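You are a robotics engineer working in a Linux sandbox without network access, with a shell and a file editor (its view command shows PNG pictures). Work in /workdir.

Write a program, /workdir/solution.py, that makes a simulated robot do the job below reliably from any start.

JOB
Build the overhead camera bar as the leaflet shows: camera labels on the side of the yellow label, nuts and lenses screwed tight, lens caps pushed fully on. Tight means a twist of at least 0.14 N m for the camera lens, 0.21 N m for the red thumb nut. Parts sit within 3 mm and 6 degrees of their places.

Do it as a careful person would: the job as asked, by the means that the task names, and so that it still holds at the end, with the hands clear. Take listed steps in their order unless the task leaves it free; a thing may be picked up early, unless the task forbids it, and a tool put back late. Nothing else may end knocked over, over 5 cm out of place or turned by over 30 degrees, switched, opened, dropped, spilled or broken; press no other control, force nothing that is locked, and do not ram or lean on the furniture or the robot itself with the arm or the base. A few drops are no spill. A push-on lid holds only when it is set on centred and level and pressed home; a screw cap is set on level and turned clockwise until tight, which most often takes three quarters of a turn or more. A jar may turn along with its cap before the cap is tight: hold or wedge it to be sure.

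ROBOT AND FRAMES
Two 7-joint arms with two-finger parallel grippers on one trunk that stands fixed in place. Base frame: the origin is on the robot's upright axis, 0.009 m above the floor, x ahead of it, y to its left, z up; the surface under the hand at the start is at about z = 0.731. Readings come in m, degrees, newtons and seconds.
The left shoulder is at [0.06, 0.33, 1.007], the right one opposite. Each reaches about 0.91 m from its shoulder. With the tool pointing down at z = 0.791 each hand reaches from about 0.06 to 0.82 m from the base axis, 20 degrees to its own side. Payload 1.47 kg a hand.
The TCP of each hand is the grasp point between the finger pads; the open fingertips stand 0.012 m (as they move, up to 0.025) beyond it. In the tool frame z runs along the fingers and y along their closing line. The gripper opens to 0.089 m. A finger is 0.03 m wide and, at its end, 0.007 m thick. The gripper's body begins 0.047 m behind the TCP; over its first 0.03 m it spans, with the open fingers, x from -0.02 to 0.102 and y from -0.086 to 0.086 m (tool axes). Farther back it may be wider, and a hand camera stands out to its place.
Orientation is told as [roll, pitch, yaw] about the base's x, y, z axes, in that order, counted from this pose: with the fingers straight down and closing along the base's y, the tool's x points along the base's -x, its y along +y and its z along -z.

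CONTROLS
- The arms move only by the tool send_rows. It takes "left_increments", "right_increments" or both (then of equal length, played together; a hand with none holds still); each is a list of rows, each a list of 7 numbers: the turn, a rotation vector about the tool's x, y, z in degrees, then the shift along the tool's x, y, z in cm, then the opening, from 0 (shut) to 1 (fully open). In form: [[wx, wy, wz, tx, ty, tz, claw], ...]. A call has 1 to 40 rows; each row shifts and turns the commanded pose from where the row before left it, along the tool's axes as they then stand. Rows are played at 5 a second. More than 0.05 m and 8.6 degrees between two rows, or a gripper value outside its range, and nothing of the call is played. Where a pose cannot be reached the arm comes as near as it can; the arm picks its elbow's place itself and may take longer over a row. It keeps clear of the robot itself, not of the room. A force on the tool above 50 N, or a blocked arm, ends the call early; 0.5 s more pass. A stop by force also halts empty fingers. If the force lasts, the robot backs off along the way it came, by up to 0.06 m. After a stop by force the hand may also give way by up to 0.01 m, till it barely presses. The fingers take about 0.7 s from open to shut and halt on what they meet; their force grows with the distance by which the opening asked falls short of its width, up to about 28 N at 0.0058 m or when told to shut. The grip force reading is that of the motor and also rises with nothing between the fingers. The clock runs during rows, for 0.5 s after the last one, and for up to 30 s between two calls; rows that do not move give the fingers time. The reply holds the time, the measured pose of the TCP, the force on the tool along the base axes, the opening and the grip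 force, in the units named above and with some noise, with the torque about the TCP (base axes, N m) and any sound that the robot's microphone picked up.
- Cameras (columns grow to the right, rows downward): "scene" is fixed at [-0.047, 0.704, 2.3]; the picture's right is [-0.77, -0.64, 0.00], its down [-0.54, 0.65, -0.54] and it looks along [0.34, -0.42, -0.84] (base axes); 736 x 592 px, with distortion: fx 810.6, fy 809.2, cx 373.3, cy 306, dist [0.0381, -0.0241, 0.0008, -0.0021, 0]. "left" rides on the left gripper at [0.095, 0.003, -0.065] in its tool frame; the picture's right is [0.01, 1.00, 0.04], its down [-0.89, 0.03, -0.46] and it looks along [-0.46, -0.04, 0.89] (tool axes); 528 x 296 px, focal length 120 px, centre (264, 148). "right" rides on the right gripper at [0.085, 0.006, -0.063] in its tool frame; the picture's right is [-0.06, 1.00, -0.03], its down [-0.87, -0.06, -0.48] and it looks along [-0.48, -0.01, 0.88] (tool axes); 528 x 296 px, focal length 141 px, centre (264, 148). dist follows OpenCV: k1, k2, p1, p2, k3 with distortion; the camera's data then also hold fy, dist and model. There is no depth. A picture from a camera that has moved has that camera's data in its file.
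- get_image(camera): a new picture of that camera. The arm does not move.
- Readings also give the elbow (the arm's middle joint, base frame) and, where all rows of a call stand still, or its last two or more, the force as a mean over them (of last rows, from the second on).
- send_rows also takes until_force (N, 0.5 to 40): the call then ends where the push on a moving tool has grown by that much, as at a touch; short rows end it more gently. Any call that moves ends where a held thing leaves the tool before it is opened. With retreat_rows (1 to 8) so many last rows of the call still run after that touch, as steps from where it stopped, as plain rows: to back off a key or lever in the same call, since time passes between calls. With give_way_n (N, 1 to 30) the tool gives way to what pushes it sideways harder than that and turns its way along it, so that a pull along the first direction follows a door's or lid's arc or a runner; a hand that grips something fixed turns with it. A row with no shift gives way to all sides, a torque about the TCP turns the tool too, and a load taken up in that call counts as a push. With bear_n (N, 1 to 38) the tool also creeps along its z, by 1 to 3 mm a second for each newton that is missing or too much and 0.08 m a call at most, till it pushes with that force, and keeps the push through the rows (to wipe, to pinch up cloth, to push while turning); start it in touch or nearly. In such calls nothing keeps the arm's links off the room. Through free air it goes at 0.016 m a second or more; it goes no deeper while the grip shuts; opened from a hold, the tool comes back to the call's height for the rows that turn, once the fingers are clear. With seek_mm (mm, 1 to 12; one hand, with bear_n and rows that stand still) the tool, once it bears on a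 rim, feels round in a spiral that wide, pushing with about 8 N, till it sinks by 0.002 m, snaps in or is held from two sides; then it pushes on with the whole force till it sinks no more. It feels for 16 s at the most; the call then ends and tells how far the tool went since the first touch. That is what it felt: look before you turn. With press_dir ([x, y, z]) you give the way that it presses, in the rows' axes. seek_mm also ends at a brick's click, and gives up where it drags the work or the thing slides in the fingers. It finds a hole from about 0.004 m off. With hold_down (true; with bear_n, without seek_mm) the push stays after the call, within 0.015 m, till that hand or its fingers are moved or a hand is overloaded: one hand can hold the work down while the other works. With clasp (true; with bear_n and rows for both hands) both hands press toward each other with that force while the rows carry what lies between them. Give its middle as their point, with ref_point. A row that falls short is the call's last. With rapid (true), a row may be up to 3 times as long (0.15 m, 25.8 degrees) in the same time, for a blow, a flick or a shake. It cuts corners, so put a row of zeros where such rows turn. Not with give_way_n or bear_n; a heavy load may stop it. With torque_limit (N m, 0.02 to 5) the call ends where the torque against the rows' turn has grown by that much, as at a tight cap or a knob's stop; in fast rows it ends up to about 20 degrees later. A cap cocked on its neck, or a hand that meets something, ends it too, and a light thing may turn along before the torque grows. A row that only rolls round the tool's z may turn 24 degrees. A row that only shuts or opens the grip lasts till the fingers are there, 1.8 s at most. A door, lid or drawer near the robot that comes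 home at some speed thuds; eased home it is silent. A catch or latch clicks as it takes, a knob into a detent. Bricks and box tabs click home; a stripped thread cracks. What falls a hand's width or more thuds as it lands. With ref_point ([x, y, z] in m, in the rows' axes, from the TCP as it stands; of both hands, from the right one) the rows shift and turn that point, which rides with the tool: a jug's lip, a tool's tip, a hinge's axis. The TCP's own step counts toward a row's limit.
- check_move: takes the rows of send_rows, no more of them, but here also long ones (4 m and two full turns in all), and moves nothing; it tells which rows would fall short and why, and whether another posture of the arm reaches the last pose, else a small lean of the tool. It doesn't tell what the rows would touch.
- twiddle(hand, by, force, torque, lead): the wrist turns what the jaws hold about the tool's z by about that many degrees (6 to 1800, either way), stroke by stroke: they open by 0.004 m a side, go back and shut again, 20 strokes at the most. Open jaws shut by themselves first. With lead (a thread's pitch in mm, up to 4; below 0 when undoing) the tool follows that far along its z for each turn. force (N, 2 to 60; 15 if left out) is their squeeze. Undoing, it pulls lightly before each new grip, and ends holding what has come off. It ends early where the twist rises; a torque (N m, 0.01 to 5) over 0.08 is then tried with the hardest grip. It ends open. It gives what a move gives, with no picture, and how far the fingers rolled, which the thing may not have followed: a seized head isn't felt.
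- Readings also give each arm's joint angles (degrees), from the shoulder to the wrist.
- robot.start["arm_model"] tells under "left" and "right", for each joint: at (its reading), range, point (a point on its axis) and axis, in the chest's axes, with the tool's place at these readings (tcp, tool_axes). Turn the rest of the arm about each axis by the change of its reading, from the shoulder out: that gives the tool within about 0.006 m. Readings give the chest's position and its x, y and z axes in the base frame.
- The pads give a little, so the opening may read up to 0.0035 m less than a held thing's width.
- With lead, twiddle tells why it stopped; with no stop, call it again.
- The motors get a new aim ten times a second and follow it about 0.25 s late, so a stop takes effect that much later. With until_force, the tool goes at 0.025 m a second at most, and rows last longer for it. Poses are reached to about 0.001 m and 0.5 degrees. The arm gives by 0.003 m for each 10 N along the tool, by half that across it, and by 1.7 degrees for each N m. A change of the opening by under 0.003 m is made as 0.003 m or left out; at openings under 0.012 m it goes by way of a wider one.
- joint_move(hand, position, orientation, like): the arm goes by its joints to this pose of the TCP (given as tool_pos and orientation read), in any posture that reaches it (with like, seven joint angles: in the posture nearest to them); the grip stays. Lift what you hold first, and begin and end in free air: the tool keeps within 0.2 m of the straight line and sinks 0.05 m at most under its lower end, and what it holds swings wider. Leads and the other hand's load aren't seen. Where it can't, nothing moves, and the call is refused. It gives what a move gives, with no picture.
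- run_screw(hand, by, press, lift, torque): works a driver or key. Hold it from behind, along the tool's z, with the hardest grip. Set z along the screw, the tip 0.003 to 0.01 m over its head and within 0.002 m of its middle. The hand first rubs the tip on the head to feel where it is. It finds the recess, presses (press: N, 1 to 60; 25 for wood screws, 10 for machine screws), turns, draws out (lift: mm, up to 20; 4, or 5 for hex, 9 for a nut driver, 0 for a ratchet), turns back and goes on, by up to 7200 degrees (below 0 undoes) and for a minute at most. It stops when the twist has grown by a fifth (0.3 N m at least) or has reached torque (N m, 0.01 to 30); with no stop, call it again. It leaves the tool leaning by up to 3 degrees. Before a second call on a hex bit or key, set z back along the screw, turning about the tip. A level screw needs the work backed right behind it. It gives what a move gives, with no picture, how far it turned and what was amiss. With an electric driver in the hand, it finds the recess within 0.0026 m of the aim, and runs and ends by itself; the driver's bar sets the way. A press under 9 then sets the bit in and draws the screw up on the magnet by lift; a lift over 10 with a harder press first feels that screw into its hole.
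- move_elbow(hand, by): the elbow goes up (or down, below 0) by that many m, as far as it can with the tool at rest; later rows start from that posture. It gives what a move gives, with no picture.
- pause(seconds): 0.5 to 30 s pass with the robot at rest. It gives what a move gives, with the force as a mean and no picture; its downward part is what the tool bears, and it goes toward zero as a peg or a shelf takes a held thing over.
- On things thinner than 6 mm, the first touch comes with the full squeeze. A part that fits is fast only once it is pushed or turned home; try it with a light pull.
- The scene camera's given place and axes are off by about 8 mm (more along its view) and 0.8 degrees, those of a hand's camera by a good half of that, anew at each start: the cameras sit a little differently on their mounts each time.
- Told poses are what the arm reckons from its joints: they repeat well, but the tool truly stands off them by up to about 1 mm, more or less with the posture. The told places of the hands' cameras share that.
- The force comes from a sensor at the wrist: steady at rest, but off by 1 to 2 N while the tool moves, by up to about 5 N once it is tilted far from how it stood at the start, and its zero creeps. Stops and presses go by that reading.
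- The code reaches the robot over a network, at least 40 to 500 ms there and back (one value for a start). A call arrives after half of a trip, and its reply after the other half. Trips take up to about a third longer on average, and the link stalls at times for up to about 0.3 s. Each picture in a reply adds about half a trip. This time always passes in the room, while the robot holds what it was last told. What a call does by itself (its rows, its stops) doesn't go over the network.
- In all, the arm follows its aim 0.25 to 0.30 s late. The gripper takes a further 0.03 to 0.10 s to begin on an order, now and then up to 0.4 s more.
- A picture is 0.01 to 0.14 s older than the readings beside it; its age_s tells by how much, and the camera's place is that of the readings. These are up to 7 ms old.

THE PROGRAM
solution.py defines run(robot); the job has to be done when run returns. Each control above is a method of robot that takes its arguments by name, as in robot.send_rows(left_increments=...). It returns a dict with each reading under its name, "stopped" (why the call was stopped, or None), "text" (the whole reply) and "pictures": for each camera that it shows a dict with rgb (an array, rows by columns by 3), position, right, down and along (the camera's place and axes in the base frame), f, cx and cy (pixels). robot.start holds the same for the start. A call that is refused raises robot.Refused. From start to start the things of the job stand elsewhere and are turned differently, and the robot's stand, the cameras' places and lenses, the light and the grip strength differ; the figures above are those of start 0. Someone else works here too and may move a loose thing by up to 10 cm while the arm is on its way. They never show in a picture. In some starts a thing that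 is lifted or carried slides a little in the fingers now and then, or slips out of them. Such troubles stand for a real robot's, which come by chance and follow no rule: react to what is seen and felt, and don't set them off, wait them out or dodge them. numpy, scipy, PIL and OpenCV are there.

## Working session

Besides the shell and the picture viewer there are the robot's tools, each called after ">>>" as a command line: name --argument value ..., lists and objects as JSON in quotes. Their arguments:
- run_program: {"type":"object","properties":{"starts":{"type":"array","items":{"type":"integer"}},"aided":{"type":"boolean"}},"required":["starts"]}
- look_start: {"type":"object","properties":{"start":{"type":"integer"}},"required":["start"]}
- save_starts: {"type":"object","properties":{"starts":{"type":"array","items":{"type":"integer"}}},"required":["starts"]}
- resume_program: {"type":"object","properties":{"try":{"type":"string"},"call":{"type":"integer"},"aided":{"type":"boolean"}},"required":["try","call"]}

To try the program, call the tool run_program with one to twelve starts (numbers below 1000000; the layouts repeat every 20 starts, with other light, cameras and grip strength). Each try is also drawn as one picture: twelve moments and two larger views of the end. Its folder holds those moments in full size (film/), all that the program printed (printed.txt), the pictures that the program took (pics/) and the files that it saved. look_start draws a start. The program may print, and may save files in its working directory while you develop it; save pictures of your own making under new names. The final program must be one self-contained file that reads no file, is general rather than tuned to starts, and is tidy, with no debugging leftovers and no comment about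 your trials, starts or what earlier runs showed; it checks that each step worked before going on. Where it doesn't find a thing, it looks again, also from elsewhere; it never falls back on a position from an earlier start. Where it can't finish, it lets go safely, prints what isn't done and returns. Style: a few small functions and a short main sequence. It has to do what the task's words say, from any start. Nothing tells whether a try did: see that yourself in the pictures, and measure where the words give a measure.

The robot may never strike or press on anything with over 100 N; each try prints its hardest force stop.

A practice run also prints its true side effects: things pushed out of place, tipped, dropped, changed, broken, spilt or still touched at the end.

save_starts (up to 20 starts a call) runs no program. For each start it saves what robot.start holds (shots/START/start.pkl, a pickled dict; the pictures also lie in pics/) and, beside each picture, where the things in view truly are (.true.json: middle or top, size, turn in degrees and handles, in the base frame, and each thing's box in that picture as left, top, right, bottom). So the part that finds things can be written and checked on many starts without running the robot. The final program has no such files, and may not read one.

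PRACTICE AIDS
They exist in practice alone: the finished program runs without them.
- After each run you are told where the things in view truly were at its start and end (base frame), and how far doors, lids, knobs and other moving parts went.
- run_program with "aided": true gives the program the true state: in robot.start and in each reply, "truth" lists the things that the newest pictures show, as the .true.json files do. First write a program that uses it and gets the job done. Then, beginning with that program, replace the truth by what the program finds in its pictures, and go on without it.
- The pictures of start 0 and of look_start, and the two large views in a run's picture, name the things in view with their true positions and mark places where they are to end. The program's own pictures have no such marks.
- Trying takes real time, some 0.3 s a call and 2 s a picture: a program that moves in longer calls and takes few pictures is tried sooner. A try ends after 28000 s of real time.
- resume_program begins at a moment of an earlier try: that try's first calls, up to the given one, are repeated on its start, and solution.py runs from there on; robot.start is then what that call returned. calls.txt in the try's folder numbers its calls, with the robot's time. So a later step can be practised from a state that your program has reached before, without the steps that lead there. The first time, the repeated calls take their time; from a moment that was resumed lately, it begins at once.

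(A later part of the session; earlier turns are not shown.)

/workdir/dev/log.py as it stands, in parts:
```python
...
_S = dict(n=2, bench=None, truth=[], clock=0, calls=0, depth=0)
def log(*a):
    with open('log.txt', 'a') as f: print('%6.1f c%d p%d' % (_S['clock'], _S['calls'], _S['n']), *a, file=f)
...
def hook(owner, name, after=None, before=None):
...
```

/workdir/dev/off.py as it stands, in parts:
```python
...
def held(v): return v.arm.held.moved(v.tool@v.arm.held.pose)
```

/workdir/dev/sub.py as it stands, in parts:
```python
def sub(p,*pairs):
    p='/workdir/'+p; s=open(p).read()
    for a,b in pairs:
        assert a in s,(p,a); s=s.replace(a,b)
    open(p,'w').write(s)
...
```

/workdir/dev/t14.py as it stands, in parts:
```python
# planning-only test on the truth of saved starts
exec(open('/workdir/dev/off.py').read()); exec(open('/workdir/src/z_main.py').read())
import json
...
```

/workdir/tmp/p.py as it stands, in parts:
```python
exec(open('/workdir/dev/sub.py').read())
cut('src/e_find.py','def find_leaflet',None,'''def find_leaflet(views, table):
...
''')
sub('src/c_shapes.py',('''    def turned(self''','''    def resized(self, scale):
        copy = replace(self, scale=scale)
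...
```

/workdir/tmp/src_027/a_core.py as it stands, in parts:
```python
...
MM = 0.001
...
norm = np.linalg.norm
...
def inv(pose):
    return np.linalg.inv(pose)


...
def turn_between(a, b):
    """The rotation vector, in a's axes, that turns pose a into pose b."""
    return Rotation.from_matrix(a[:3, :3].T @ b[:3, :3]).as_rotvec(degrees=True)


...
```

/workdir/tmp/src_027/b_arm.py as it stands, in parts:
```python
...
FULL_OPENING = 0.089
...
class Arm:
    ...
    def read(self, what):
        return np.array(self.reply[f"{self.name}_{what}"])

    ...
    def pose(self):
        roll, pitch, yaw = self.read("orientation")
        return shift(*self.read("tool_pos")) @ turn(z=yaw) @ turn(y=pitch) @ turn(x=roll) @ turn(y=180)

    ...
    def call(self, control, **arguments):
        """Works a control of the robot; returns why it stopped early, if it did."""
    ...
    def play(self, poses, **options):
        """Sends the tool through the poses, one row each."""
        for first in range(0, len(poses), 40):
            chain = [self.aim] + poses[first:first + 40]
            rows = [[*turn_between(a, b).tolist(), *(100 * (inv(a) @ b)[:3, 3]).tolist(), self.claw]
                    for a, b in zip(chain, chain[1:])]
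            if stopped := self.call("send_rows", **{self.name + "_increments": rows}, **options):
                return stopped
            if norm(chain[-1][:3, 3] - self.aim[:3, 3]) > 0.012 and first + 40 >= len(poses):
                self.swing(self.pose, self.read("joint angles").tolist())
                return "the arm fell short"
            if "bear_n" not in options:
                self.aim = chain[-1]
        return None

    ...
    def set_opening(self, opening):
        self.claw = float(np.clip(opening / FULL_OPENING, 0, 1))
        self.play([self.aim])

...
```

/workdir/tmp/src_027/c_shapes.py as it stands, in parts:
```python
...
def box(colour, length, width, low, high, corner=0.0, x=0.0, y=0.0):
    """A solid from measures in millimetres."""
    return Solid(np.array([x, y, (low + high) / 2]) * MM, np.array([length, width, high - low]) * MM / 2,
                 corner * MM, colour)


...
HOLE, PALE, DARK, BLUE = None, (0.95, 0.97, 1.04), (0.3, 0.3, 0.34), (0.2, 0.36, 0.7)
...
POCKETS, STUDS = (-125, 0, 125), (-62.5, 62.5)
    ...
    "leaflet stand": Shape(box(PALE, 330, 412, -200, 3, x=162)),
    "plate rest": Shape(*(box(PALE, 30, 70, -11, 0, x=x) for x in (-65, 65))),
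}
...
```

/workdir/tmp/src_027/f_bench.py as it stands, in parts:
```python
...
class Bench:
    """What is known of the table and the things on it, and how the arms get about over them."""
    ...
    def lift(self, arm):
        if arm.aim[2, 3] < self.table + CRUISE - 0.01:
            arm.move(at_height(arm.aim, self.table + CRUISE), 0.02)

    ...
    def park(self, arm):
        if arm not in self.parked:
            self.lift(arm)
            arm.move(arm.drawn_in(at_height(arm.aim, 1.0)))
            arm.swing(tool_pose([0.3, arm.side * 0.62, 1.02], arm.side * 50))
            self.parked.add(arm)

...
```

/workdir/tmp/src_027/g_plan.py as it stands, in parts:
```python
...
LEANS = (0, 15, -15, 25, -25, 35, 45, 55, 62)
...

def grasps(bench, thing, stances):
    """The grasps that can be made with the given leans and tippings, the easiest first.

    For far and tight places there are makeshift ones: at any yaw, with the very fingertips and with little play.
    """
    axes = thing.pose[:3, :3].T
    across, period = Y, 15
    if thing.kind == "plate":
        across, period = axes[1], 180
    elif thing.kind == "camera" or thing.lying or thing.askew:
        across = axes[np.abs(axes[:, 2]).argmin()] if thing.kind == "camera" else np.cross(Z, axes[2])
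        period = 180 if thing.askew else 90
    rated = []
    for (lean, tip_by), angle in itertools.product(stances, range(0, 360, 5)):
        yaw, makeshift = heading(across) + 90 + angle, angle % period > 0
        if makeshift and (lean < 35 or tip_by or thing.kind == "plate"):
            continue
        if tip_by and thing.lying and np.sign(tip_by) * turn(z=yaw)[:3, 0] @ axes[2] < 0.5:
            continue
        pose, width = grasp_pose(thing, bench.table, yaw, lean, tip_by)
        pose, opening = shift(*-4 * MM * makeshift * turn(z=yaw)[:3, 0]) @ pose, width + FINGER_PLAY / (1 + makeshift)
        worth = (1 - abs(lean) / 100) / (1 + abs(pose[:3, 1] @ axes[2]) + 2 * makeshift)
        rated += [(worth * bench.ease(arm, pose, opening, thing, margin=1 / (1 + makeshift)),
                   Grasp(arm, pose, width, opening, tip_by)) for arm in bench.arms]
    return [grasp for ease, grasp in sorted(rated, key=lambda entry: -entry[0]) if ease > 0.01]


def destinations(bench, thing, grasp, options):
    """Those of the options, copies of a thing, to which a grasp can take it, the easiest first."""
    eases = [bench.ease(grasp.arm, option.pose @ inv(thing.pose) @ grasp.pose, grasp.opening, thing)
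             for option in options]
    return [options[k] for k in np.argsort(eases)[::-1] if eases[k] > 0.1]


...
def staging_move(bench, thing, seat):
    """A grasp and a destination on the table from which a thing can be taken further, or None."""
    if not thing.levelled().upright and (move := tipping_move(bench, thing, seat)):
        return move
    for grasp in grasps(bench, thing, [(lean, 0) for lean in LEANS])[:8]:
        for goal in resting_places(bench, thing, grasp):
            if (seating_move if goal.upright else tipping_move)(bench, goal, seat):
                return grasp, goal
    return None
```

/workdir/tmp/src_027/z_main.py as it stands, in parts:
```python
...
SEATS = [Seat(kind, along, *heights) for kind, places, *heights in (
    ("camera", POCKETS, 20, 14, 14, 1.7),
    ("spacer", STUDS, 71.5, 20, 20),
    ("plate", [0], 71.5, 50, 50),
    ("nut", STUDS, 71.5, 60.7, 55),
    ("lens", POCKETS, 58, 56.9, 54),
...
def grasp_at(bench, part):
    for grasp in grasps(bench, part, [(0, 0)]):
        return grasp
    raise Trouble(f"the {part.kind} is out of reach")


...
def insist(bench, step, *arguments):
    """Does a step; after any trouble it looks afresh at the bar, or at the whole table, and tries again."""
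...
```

View /workdir/tmp/m.png

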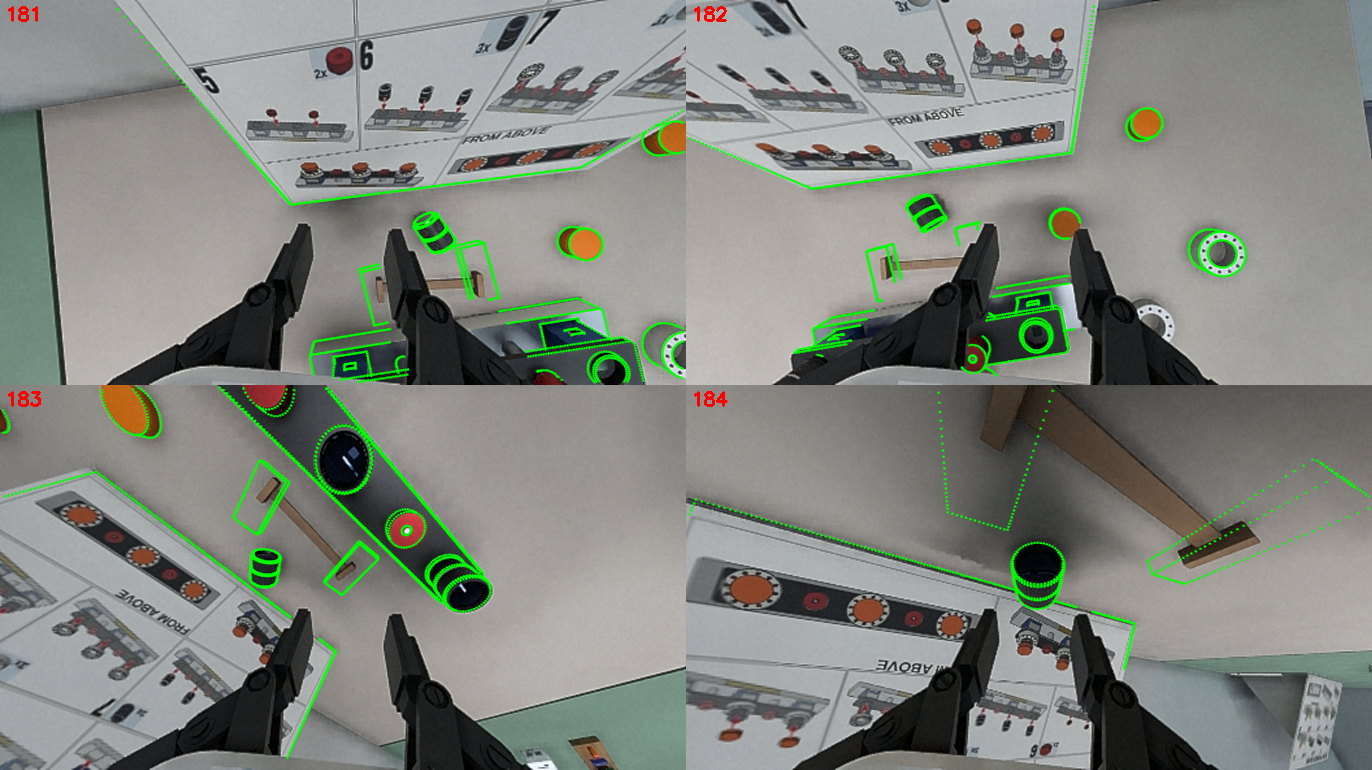

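```bash
cd /workdir && cat > tmp/ed.py <<'E'
exec(open('/workdir/dev/sub.py').read())
sub('src/g_plan.py',
('def grasps(bench, thing, stances):','def grasps(bench, thing, stances, least_ease=0.15):'),
('if ease > 0.01]','if ease > least_ease]'),
('[(lean, 0) for lean in LEANS])[:8]','[(lean, 0) for lean in LEANS], least_ease=0.005)[:8]'),
('if eases[k] > 0.1]','if eases[k] > 0.15]'))
sub('src/z_main.py',('grasps(bench, part, [(0, 0)])','grasps(bench, part, [(0, 0)], least_ease=0.005)'))
sub('src/c_shapes.py',('box(PALE, 30, 70, -11, 0, x=x) for x in (-65, 65)','box(PALE, 20, 50, -11, 0, x=x) for x in STUDS'))
sub('src/b_arm.py',('> 0.012 and first','> 8 * MM and first'))
E
python3 tmp/ed.py; dev/par.sh dev/t15.py $(seq 0 19) | grep -c "NOPLAN\|TROUBLE"; grep -o "pla[^|]*" tmp/a.txt tmp/b.txt -h | tr '\n' '|'
cat > dev/drops.py <<'E'
# ---------------- dev: forced drops
_D = dict(rng=None, at=None, done=set())
def _arm_drop(r, b, t, g):
    _D['rng'] = _D['rng'] or np.random.default_rng(int(b.table * 1e7))
    key, rng = b.open_seats[0], _D['rng']
    _D['at'] = None
    if key not in _D['done'] and rng.random() < 0.55:
        _D['at'] = [rng.choice(['lift', 'cruise', 'lower'], p=[.3, .45, .25]), rng.uniform(.45, 1)]
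hook(None, 'pick', _arm_drop)
_play = Arm.play
def _dropping_play(self, poses, **k):
    if self.held and _D['at'] and len(poses) > 3:
        d = poses[-1][:3, 3] - self.aim[:3, 3]
        phase = 'lift' if d[2] > .03 else 'lower' if d[2] < -.02 else 'cruise' if norm(d) > .03 else ''
        if phase == _D['at'][0]:
            n = max(int(len(poses) * _D['at'][1]), 2); _D['at'] = None; _D['done'].add(_S['bench'].open_seats[0])
            chain = [self.aim] + poses[:n]; claw = float((self.read('opening') + .008) / FULL_OPENING)
            rows = [[*turn_between(a, b).tolist(), *(100 * (inv(a) @ b)[:3, 3]).tolist(), 0. if i < n - 2 else claw] for i, (a, b) in enumerate(zip(chain, chain[1:]))]
            self.call('send_rows', **{self.name + '_increments': rows}); self.aim = chain[-1]; self.claw = claw
            log('DROP', self.held.kind, phase, self.pose[:3, 3] * 1000)
            _S['bench'].lift(self); self.set_opening(0)
            return 'dropped'
    return _play(self, poses, **k)
Arm.play = _dropping_play
print = lambda *a, _p=print: _p(*a) if 'trying again' not in a[0] else None
def _run(robot):
    bench = Bench(robot, SEATS); fails = 0
    insist(bench, Bench.survey); insist(bench, Bench.inspect, bench.bar)
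    for seat in SEATS:
        try: insist(bench, mount, seat)
        except Trouble as e:
            log('FAILED', seat, e); print('FAILED', seat.kind, e); bench.open_seats.remove(seat); fails += 1
            if fails > 1 or seat.kind in ('camera', 'plate', 'lens'): break
        if _S['clock'] > 5500: print('time'); break
    for a in bench.arms: bench.park(a)
E
./build.sh src/z_main.py dev/log.py dev/drops.py
```

```text
1
pla l15|pla l15|pla NOPLAN [0.691  0.07   0.7491]|pla r0|pla r0|pla l0|pla r0|pla r-15|pla r0|pla(v2) r35|pla l15|pla l15|pla l0|pla l35|pla r0|pla r0|pla r0|pla r0|pla r0|pla l25|1550 solution.py
```

```bash
cd /workdir && ls && wc -l src/* && cat build.sh
```

```text
__pycache__
build.sh
dev
pics
runs
shots
solution.py
src
start0
tmp
   93 src/a_core.py
  134 src/b_arm.py
  236 src/c_shapes.py
  187 src/d_view.py
  213 src/e_find.py
  216 src/f_bench.py
  130 src/g_plan.py
  127 src/h_handle.py
  111 src/z_main.py
 1447 total
#!/bin/bash
# build.sh [extra files...]: concatenates src into solution.py
cd /workdir
if [ $# -gt 0 ]; then cat src/[a-y]_*.py "$@" > solution.py; else cat src/*.py > solution.py; fi
python3 -m py_compile solution.py && wc -l solution.py
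```

```bash
cd /workdir && cat src/a_core.py src/b_arm.py src/c_shapes.py
```

```text
"""Builds the overhead camera bar: cameras, spacers, plate, nuts, lenses, ring lights, caps.

Lengths are in metres and angles in degrees; a pose is a 4 x 4 matrix in the base frame.
"""
import contextlib
import itertools
from dataclasses import dataclass, replace
from functools import cache, cached_property

import cv2
import numpy as np
from scipy import ndimage
from scipy.spatial.distance import cdist
from scipy.spatial.transform import Rotation

MM = 0.001
X, Y, Z = np.eye(3)
LEVEL = X + Y
norm = np.linalg.norm


class Trouble(Exception):
    """A step did not go as planned."""


# ---------------------------------------------------------------- poses

def shift(x=0.0, y=0.0, z=0.0):
    pose = np.eye(4)
    pose[:3, 3] = x, y, z
    return pose


def turn(x=0.0, y=0.0, z=0.0):
    pose = np.eye(4)
    pose[:3, :3] = cv2.Rodrigues(np.radians([x, y, z]))[0]
    return pose


def inv(pose):
    return np.linalg.inv(pose)


def apply(pose, points):
    return np.asarray(points) @ pose[:3, :3].T + pose[:3, 3]


def unit(v):
    return v / np.maximum(norm(v, axis=-1, keepdims=True), 1e-12)


def wrap(angle, period=360):
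    return (angle + period / 2) % period - period / 2


def heading(v):
    return np.degrees(np.arctan2(v[1], v[0]))


def angle_about(axis, a, b):
    return np.degrees(np.arctan2(axis @ np.cross(a, b), a @ b))


def turn_between(a, b):
    """The rotation vector, in a's axes, that turns pose a into pose b."""
    return Rotation.from_matrix(a[:3, :3].T @ b[:3, :3]).as_rotvec(degrees=True)


def at_height(pose, z):
    return shift(z=z - pose[2, 3]) @ pose


def tool_pose(point, yaw, lean=0.0):
    """Fingers down and the hand camera towards yaw; a lean tips the fingers that way."""
    return shift(*point) @ turn(z=yaw) @ turn(x=180) @ turn(y=lean)


def way(start, goal, step, spin=0.0, eased=False):
    """Poses on the straight line to the goal, turning by spin about the upright on the way."""
    rest = turn_between(turn(z=spin) @ start, goal)
    line = goal[:3, 3] - start[:3, 3]
    count = int(max(norm(line) / step, (abs(spin) + norm(rest)) / 8.4)) + 1
    strides = [0.5] + [1] * (count - 1) + [0.4, 0.1] if eased else [1] * count
    return [shift(*start[:3, 3] + line * t) @ turn(z=spin * t) @ shift(*-start[:3, 3]) @ start @ turn(*rest * t)
            for t in np.cumsum(strides) / count]


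def camera_pose(picture):
    pose = shift(*picture["position"])
    pose[:3, :3] = Rotation.from_matrix(np.c_[picture["right"], picture["down"], picture["along"]]).as_matrix()
    return pose


# ---------------------------------------------------------------- arms

FULL_OPENING = 0.089
WRIST_DROP, WRIST_OFFSET = 0.247, 0.076
UPPER_ARM, FOREARM = 0.2977, 0.3512
UPPER_ARM_BEND, FOREARM_BEND = 10.16, 12.75


def finger_length(opening):
    """How far the fingertips stand beyond the TCP; they swing out on links as they close."""
    return np.sqrt(0.055 ** 2 - (opening / 2 - 0.009) ** 2) - 0.0297


class Arm:
    def __init__(self, robot, name):
        self.robot, self.name = robot, name
        self.side = 1 if name == "left" else -1
        self.reply = robot.start
        self.shoulder = np.add(robot.start["chest position"], robot.start["arm_model"][name]["point"][0])
        self.aim = self.pose
        self.claw, self.held = 1.0, None
        self.mount = inv(self.pose) @ camera_pose(robot.get_image(camera=name)["pictures"][name])
        self.mount_error, self.calibrated, self.white = np.eye(4), False, np.full(3, 180.0)

    def read(self, what):
        return np.array(self.reply[f"{self.name}_{what}"])

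    @property
    def pose(self):
        roll, pitch, yaw = self.read("orientation")
        return shift(*self.read("tool_pos")) @ turn(z=yaw) @ turn(y=pitch) @ turn(x=roll) @ turn(y=180)

    @property
    def holding(self):
        return bool(self.held) and self.read("opening") > 2 * self.held.extent(Y) - 6 * MM

    def joints(self, pose, margin=1.0):
        """The joint angles that reach a pose with the elbow up and a margin to the arm's limits, or None."""
        along = pose[:3, 2]
        flange = pose[:3, 3] - WRIST_DROP * along - self.shoulder
        forearm = unit(flange * [1, 1, 0]) - 0.3 * Z
        for _ in range(5):
            offset = unit(forearm - (forearm @ along) * along)
            wrist = flange - WRIST_OFFSET * offset
            reach, out = norm(wrist), unit(wrist * [1, 1, 0])
            rise = np.arcsin(wrist[2] / reach)
            at_shoulder, at_wrist = (np.arccos(np.clip((a * a + reach ** 2 - b * b) / (2 * a * reach), -1, 1))
                                     for a, b in ((UPPER_ARM, FOREARM), (FOREARM, UPPER_ARM)))
            slope = rise - at_wrist - np.radians(FOREARM_BEND)
            forearm = np.cos(slope) * out + np.sin(slope) * Z
        hinge = unit(np.cross(forearm, along))
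        second = 90 - np.degrees(rise + at_shoulder) - UPPER_ARM_BEND
        angles = [-self.side * heading(out), second, 0.0, 90 - np.degrees(slope) - second,
                  -self.side * angle_about(forearm, np.cross(Z, out), hinge), angle_about(hinge, forearm, along),
                  self.side * angle_about(-along, offset, pose[:3, 0])]
        fits = (0.18 + 0.02 * margin < reach < UPPER_ARM + FOREARM - 0.008 * margin and wrist[0] > 0.06 * margin
                and norm((flange + self.shoulder)[:2]) > 0.24 + 0.03 * margin and angles[0] < 68 - 8 * margin
                and abs(angles[4]) < 130 and 10 + 5 * margin < angles[5] < 150 and abs(angles[6]) < 180 - 30 * margin)
        return angles if fits else None

    def bearing(self, pose):
        return heading(pose[:3, 3] - WRIST_DROP * pose[:3, 2] - self.shoulder)

    def yaw(self, pose):
        """The yaw of a tool pose, counted on as the wrist would have to turn."""
        return self.bearing(pose) + wrap(heading(pose[:3, 1]) + 90 - self.bearing(pose))

    def drawn_in(self, pose):
        """An upright pose near the shoulder, in about the same direction and as high."""
        spot = self.shoulder + 0.42 * turn(z=np.clip(self.bearing(pose), -55, 55))[:3, 0]
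        return at_height(tool_pose(spot, self.yaw(pose)), pose[2, 3])

    def call(self, control, **arguments):
        """Works a control of the robot; returns why it stopped early, if it did."""
        try:
            self.reply = getattr(self.robot, control)(**arguments)
        except self.robot.Refused as refusal:
            raise Trouble(f"{control} was refused: {refusal}") from refusal
        self.aim = self.pose
        return self.reply["stopped"]

    def play(self, poses, **options):
        """Sends the tool through the poses, one row each."""
        for first in range(0, len(poses), 40):
            chain = [self.aim] + poses[first:first + 40]
            rows = [[*turn_between(a, b).tolist(), *(100 * (inv(a) @ b)[:3, 3]).tolist(), self.claw]
                    for a, b in zip(chain, chain[1:])]
            if stopped := self.call("send_rows", **{self.name + "_increments": rows}, **options):
                return stopped
            if norm(chain[-1][:3, 3] - self.aim[:3, 3]) > 8 * MM and first + 40 >= len(poses):
                self.swing(self.pose, self.read("joint angles").tolist())
                return "the arm fell short"
            if "bear_n" not in options:
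                self.aim = chain[-1]
        return None

    def way(self, start, goal, step=0.03):
        return way(start, goal, step, self.yaw(goal) - self.yaw(start), eased=True)

    def move(self, goal, step=0.03):
        """A move through free air."""
        if stopped := self.play(self.way(self.aim, goal, step)):
            raise Trouble(stopped)

    def lower(self, height, step, force):
        """Goes straight down to a height unless something pushes back; returns how far short it stopped."""
        start = self.aim
        if self.play(way(start, at_height(start, height), step), until_force=force):
            self.aim = at_height(start, self.pose[2, 3])
        return self.aim[2, 3] - height

    def wiggle(self, radius):
        """Rubs round in a small spiral while pressing down lightly."""
        self.play([shift(*radius * np.sin(np.pi * k / 18) * turn(z=60 * k)[:2, 0], -1.3 * MM) @ self.aim
                   for k in range(19)])

    def swing(self, goal, posture=None):
        """A move by the joints, which sets the commanded pose anew and, with no posture given, the elbow upright."""
        angles = Rotation.from_matrix((goal @ turn(y=180))[:3, :3]).as_euler("xyz", degrees=True)
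        if not (posture := posture or self.joints(goal, margin=0)):
            raise Trouble("a pose is out of reach")
        if stopped := self.call("joint_move", hand=self.name, position=goal[:3, 3].tolist(),
                                orientation=angles.tolist(), like=np.array(posture).tolist()):
            raise Trouble(stopped)
        self.aim = goal

    def set_opening(self, opening):
        self.claw = float(np.clip(opening / FULL_OPENING, 0, 1))
        self.play([self.aim])

    def look(self):
        return View(self, self.robot.get_image(camera=self.name)["pictures"][self.name], self.read("opening"))


# ---------------------------------------------------------------- shapes

@dataclass
class Solid:
    """An upright box with round corners, or a cylinder; one without a colour is a hole."""
    centre: np.ndarray
    half: np.ndarray
    corner: float
    colour: tuple

    @cached_property
    def outline(self):
        """Points round its foot, and the direction of the outline at each."""
        angles = (np.arange(65) + 0.5) * np.pi / 32
        rim = np.c_[np.cos(angles), np.sin(angles)]
        rim = np.sign(rim) * (self.half[:2] - self.corner) + rim * self.corner
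        along = np.r_[0, np.cumsum(norm(np.diff(rim, axis=0), axis=1))]
        stops = np.linspace(0, along[-1], 4 * int(3 + along[-1] / 0.01), endpoint=False)
        points, ahead = (np.stack([np.interp(at, along, rim[:, 0]), np.interp(at, along, rim[:, 1]), 0 * at], 1)
                         for at in (stops, stops + 1e-4))
        return points + self.centre - self.half * Z, unit(ahead - points)

    def faces(self):
        """Points on its faces, and at each the outward normal times the area that it stands for."""
        foot, direction = (values[::2] for values in self.outline)
        height = 2 * self.half * Z
        side = np.cross(direction, height / 3) * norm(foot[1] - foot[0])
        grid = np.mgrid[-4:5, -4:5, 0:1].reshape(3, -1).T * self.half / 4.5 + self.centre
        grid = grid[self.distance(grid) < 0]
        top = 0 * grid + Z * self.half[0] * self.half[1] / 4.5 ** 2
        return (np.vstack([grid + height / 2, grid - height / 2] + [foot + height * k / 6 for k in (1, 3, 5)]),
                np.vstack([top, -top] + [side] * 3))

    def edges(self, eye):
        """Points on the edges that may show from the eye, and the edges' directions."""
        foot, direction = self.outline
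        height = 2 * self.half * Z
        if height[2] < 2 * MM:
            return foot + height, direction
        points, directions = [foot, foot + height], [direction, direction]
        if self.colour and self.distance(eye * LEVEL + self.centre * Z) > MM:
            bearing = wrap(heading((foot - eye).T) - heading(self.centre - eye))
            rungs = np.linspace(0, 1, int(2 + height[2] / 0.0025))[1:-1, None]
            points += [foot[bearing.argmin()] + rungs * height, foot[bearing.argmax()] + rungs * height]
            directions += [Z + 0 * rungs] * 2
        return np.vstack(points), np.vstack(directions)

    def distance(self, points):
        beyond = np.abs(points - self.centre) - self.half
        inset = beyond[..., :2] + self.corner
        across = norm(np.maximum(inset, 0), axis=-1) + np.minimum(inset.max(-1), 0) - self.corner
        return np.maximum(across, beyond[..., 2])

    def hides(self, points, eye):
        """Whether it stands between each point and the eye."""
        start, ray, half = points - self.centre, eye - points + 1e-9, self.half - 0.3 * MM
        is_round = self.corner >= self.half[0]
        half[:2] -= 0 if is_round else 0.3 * self.corner
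        ends = np.sort([(-half - start) / ray, (half - start) / ray], axis=0)
        enter, leave = np.maximum(ends[0].max(-1), 0), np.minimum(ends[1].min(-1), 1)
        if is_round:
            length = (ray[..., :2] ** 2).sum(-1)
            nearest = -(start[..., :2] * ray[..., :2]).sum(-1) / length
            chord = np.sqrt(np.maximum(nearest ** 2 + (half[0] ** 2 - (start[..., :2] ** 2).sum(-1)) / length, 0))
            enter, leave = np.maximum(enter, nearest - chord), np.minimum(leave, nearest + chord)
        return enter < leave


def box(colour, length, width, low, high, corner=0.0, x=0.0, y=0.0):
    """A solid from measures in millimetres."""
    return Solid(np.array([x, y, (low + high) / 2]) * MM, np.array([length, width, high - low]) * MM / 2,
                 corner * MM, colour)


def disc(colour, diameter, low, high, x=0.0, y=0.0):
    return box(colour, diameter, diameter, low, high, diameter / 2, x, y)


class Shape:
    def __init__(self, *solids):
        self.solids = solids
        self.bodies = [solid for solid in solids if solid.colour and solid.half[:2].min() > 2 * MM]
        low = np.min([solid.centre - solid.half for solid in self.bodies], axis=0)
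        high = np.max([solid.centre + solid.half for solid in self.bodies], axis=0)
        self.bounds = Solid((low + high) / 2, (high - low) / 2, 0.0, HOLE)

    @cached_property
    def skin(self):
        """The points of the faces that lie open, their weighted normals and their colours."""
        faces = [(*solid.faces(), solid.colour) for solid in self.solids if solid.colour]
        points, normals, colours = map(np.vstack, zip(*(np.broadcast_arrays(*face) for face in faces)))
        bare = np.all([solid.distance(points + unit(normals) * (1e-4 if solid.colour else -1e-4)) > 0
                       for solid in self.solids], axis=0)
        return points[bare], normals[bare], colours[bare]


# Colours are shares of the table's own; sizes are nominal, and their common scale is measured.
HOLE, PALE, DARK, BLUE = None, (0.95, 0.97, 1.04), (0.3, 0.3, 0.34), (0.2, 0.36, 0.7)
YELLOW, RED, ORANGE = (1.0, 0.8, 0.28), (0.56, 0.19, 0.14), (0.97, 0.51, 0.23)
POCKETS, STUDS = (-125, 0, 125), (-62.5, 62.5)
PRINTED_CAPS = [disc(ORANGE, 22, -1, 0.2, 45.4, y) for y in (-32.5, -97.5, -162.5)]
SHAPES = {
    "bar": Shape(box(PALE, 350, 56, 0, 20, 3), box(YELLOW, 110, 2, 4, 18, y=-27.3),
                 *(box(HOLE, 42.5, 42.5, 14, 20, x=x) for x in POCKETS), *(disc(PALE, 6, 20, 71.5, x) for x in STUDS)),
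    "plate": Shape(box(DARK, 310, 46, 0, 5, 5), *(disc(HOLE, 34, 0, 5, x) for x in POCKETS),
                   *(disc(HOLE, 7, 0, 5, x) for x in STUDS)),
    "camera": Shape(box(BLUE, 40, 40, 0, 36, 2.5), box(PALE, 33, 2, 12, 31, y=-19.3), box(DARK, 13, 2, 17, 23, y=19.3),
                    disc(DARK, 32, 36, 44), disc(HOLE, 27.5, 38, 44)),
    "cap": Shape(disc(ORANGE, 38, 0, 12), disc(HOLE, 33.2, 0, 9)),
    "nut": Shape(disc(RED, 27, 5, 17), disc(RED, 16, 0, 5), disc(HOLE, 7, 0, 17)),
    "lens": Shape(disc(PALE, 25.4, 0, 4), disc(DARK, 32, 4, 38), disc(PALE, 32.4, 20, 22.5), disc(DARK, 30.5, 38, 40)),
    "ring light": Shape(disc(PALE, 54, 0, 14), disc(HOLE, 33.2, 0, 14)),
    "spacer": Shape(disc(PALE, 17.6, 0, 30), disc(HOLE, 7, 0, 30)),
    "printed caps": Shape(*PRINTED_CAPS),
    "all printed caps": Shape(*PRINTED_CAPS, *(box(ORANGE, 14, 19, -1, 0.2, 6, 71 + 11.6 * k, 100 + 53.5 * k)
                                               for k in (-1, 0, 1))),
    "leaflet": Shape(box(PALE, 320, 410, -1, 0, x=160)),
    "leaflet stand": Shape(box(PALE, 330, 412, -200, 3, x=162)),
    "plate rest": Shape(*(box(PALE, 20, 50, -11, 0, x=x) for x in STUDS)),
}


@cache
def hand_shape(gap):
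    """The gripper in its tool frame, with each finger so many millimetres from the middle."""
    tip = finger_length(2 * gap * MM) / MM
    fingers = [solid for side in (1, -1) for solid in (
        box(DARK, 31, 8, tip - 25, tip, y=side * (gap + 4)), box(DARK, 32, 14, tip - 50, tip - 25, y=side * (gap + 7)),
        box(DARK, 36, 24, -50, tip - 45, y=side * (gap + 18)))]
    return Shape(*fingers, box(DARK, 40, 2 * gap + 86, -80, -47), box(PALE, 76, 110, -160, -62))


@cache
def hand_points(gap):
    """Points all over the gripper, its plug and camera, and the wrist."""
    rest = Shape(box(DARK, 26, 38, -122, -77, x=-45), box(DARK, 40, 34, -110, -58, x=90), disc(PALE, 110, -240, -150))
    return np.vstack([hand_shape(gap).skin[0][::2], rest.skin[0][::2]])


@dataclass(eq=False)
class Thing:
    kind: str
    pose: np.ndarray
    scale: float = 1.0
    score: float = 0.0

    @cached_property
    def shape(self):
        return SHAPES[self.kind]

    @property
    def frame(self):
        """From the measures of its shape to the base frame."""
        return self.pose @ np.diag([self.scale] * 3 + [1])

    @property
    def centre(self):
        return apply(self.frame, self.shape.bounds.centre)

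    @property
    def foot(self):
        return self.centre[2] - self.extent(Z)

    @property
    def upright(self):
        return self.pose[2, 2] > 0.5 and not self.askew

    @property
    def lying(self):
        return abs(self.pose[2, 2]) < 0.7

    @property
    def askew(self):
        return np.abs(self.pose[2, :3]).max() < 0.99999

    @property
    def points(self):
        return apply(self.frame, self.shape.skin[0])

    def extent(self, direction):
        """How far it reaches from its centre along one of its axes, given in the base frame."""
        return self.scale * self.shape.bounds.half[np.abs(direction @ self.pose[:3, :3]).argmax()]

    def moved(self, pose):
        copy = Thing(self.kind, pose, self.scale)
        copy.shape = self.shape
        return copy

    def resized(self, scale):
        copy = replace(self, scale=scale)
        return replace(copy, pose=shift(*(self.centre - copy.centre) * LEVEL) @ self.pose)

    def turned(self, rotation, floor):
        """A copy, turned about its own centre and axes, that rests on the floor."""
        copy = self.moved(self.pose @ rotation)
        return self.moved(shift(*self.centre * LEVEL + (floor + copy.extent(Z)) * Z - copy.centre) @ copy.pose)

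    def levelled(self):
        up = self.pose[2, :3]
        rotation, _ = Rotation.align_vectors(up, up * (np.abs(up) == np.abs(up).max()))
        return self.turned(turn(*rotation.as_rotvec(degrees=True)), self.foot)

    def distance(self, points):
        """How near the nearest point comes to it, up to 0.1 m."""
        local = apply(inv(self.frame), np.atleast_2d(points))
        local = local[self.shape.bounds.distance(local) < 0.1]
        return min(solid.distance(local).min() for solid in self.shape.bodies) * self.scale if len(local) else 0.1

    def overlap(self, other):
        """The share of it that lies inside another thing."""
        points, normals, _ = self.shape.skin
        points = apply(inv(other.frame) @ self.frame, points - 2 * MM * unit(normals))
        filled, hollow = np.zeros((2, len(points)), bool)
        for solid in other.shape.solids:
            (filled if solid.colour else hollow)[solid.distance(points) < 0] = True
        return np.average(filled & ~hollow, weights=norm(normals, axis=1))

    def hides(self, points, eye):
        back = inv(self.frame)
        points, eye = apply(back, points), apply(back, eye)
        hidden = self.shape.bounds.hides(points, eye)
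        if hidden.any():
            hidden[hidden] = np.any([solid.hides(points[hidden], eye) for solid in self.shape.bodies], axis=0)
        return hidden

    def top_view(self):
        """The points of it that show from above, the area that each stands for, and their colours."""
        _, normals, colours = self.shape.skin
        return self.points, np.maximum(normals @ self.pose[2, :3], 0) * ~self.hides(self.points, 10 * Z), colours

    def edges(self, eye):
        """Points and directions, in its own measures, of the edges that may show from the eye."""
        eye = apply(inv(self.frame), eye)
        return map(np.vstack, zip(*(solid.edges(eye) for solid in self.shape.solids)))
```

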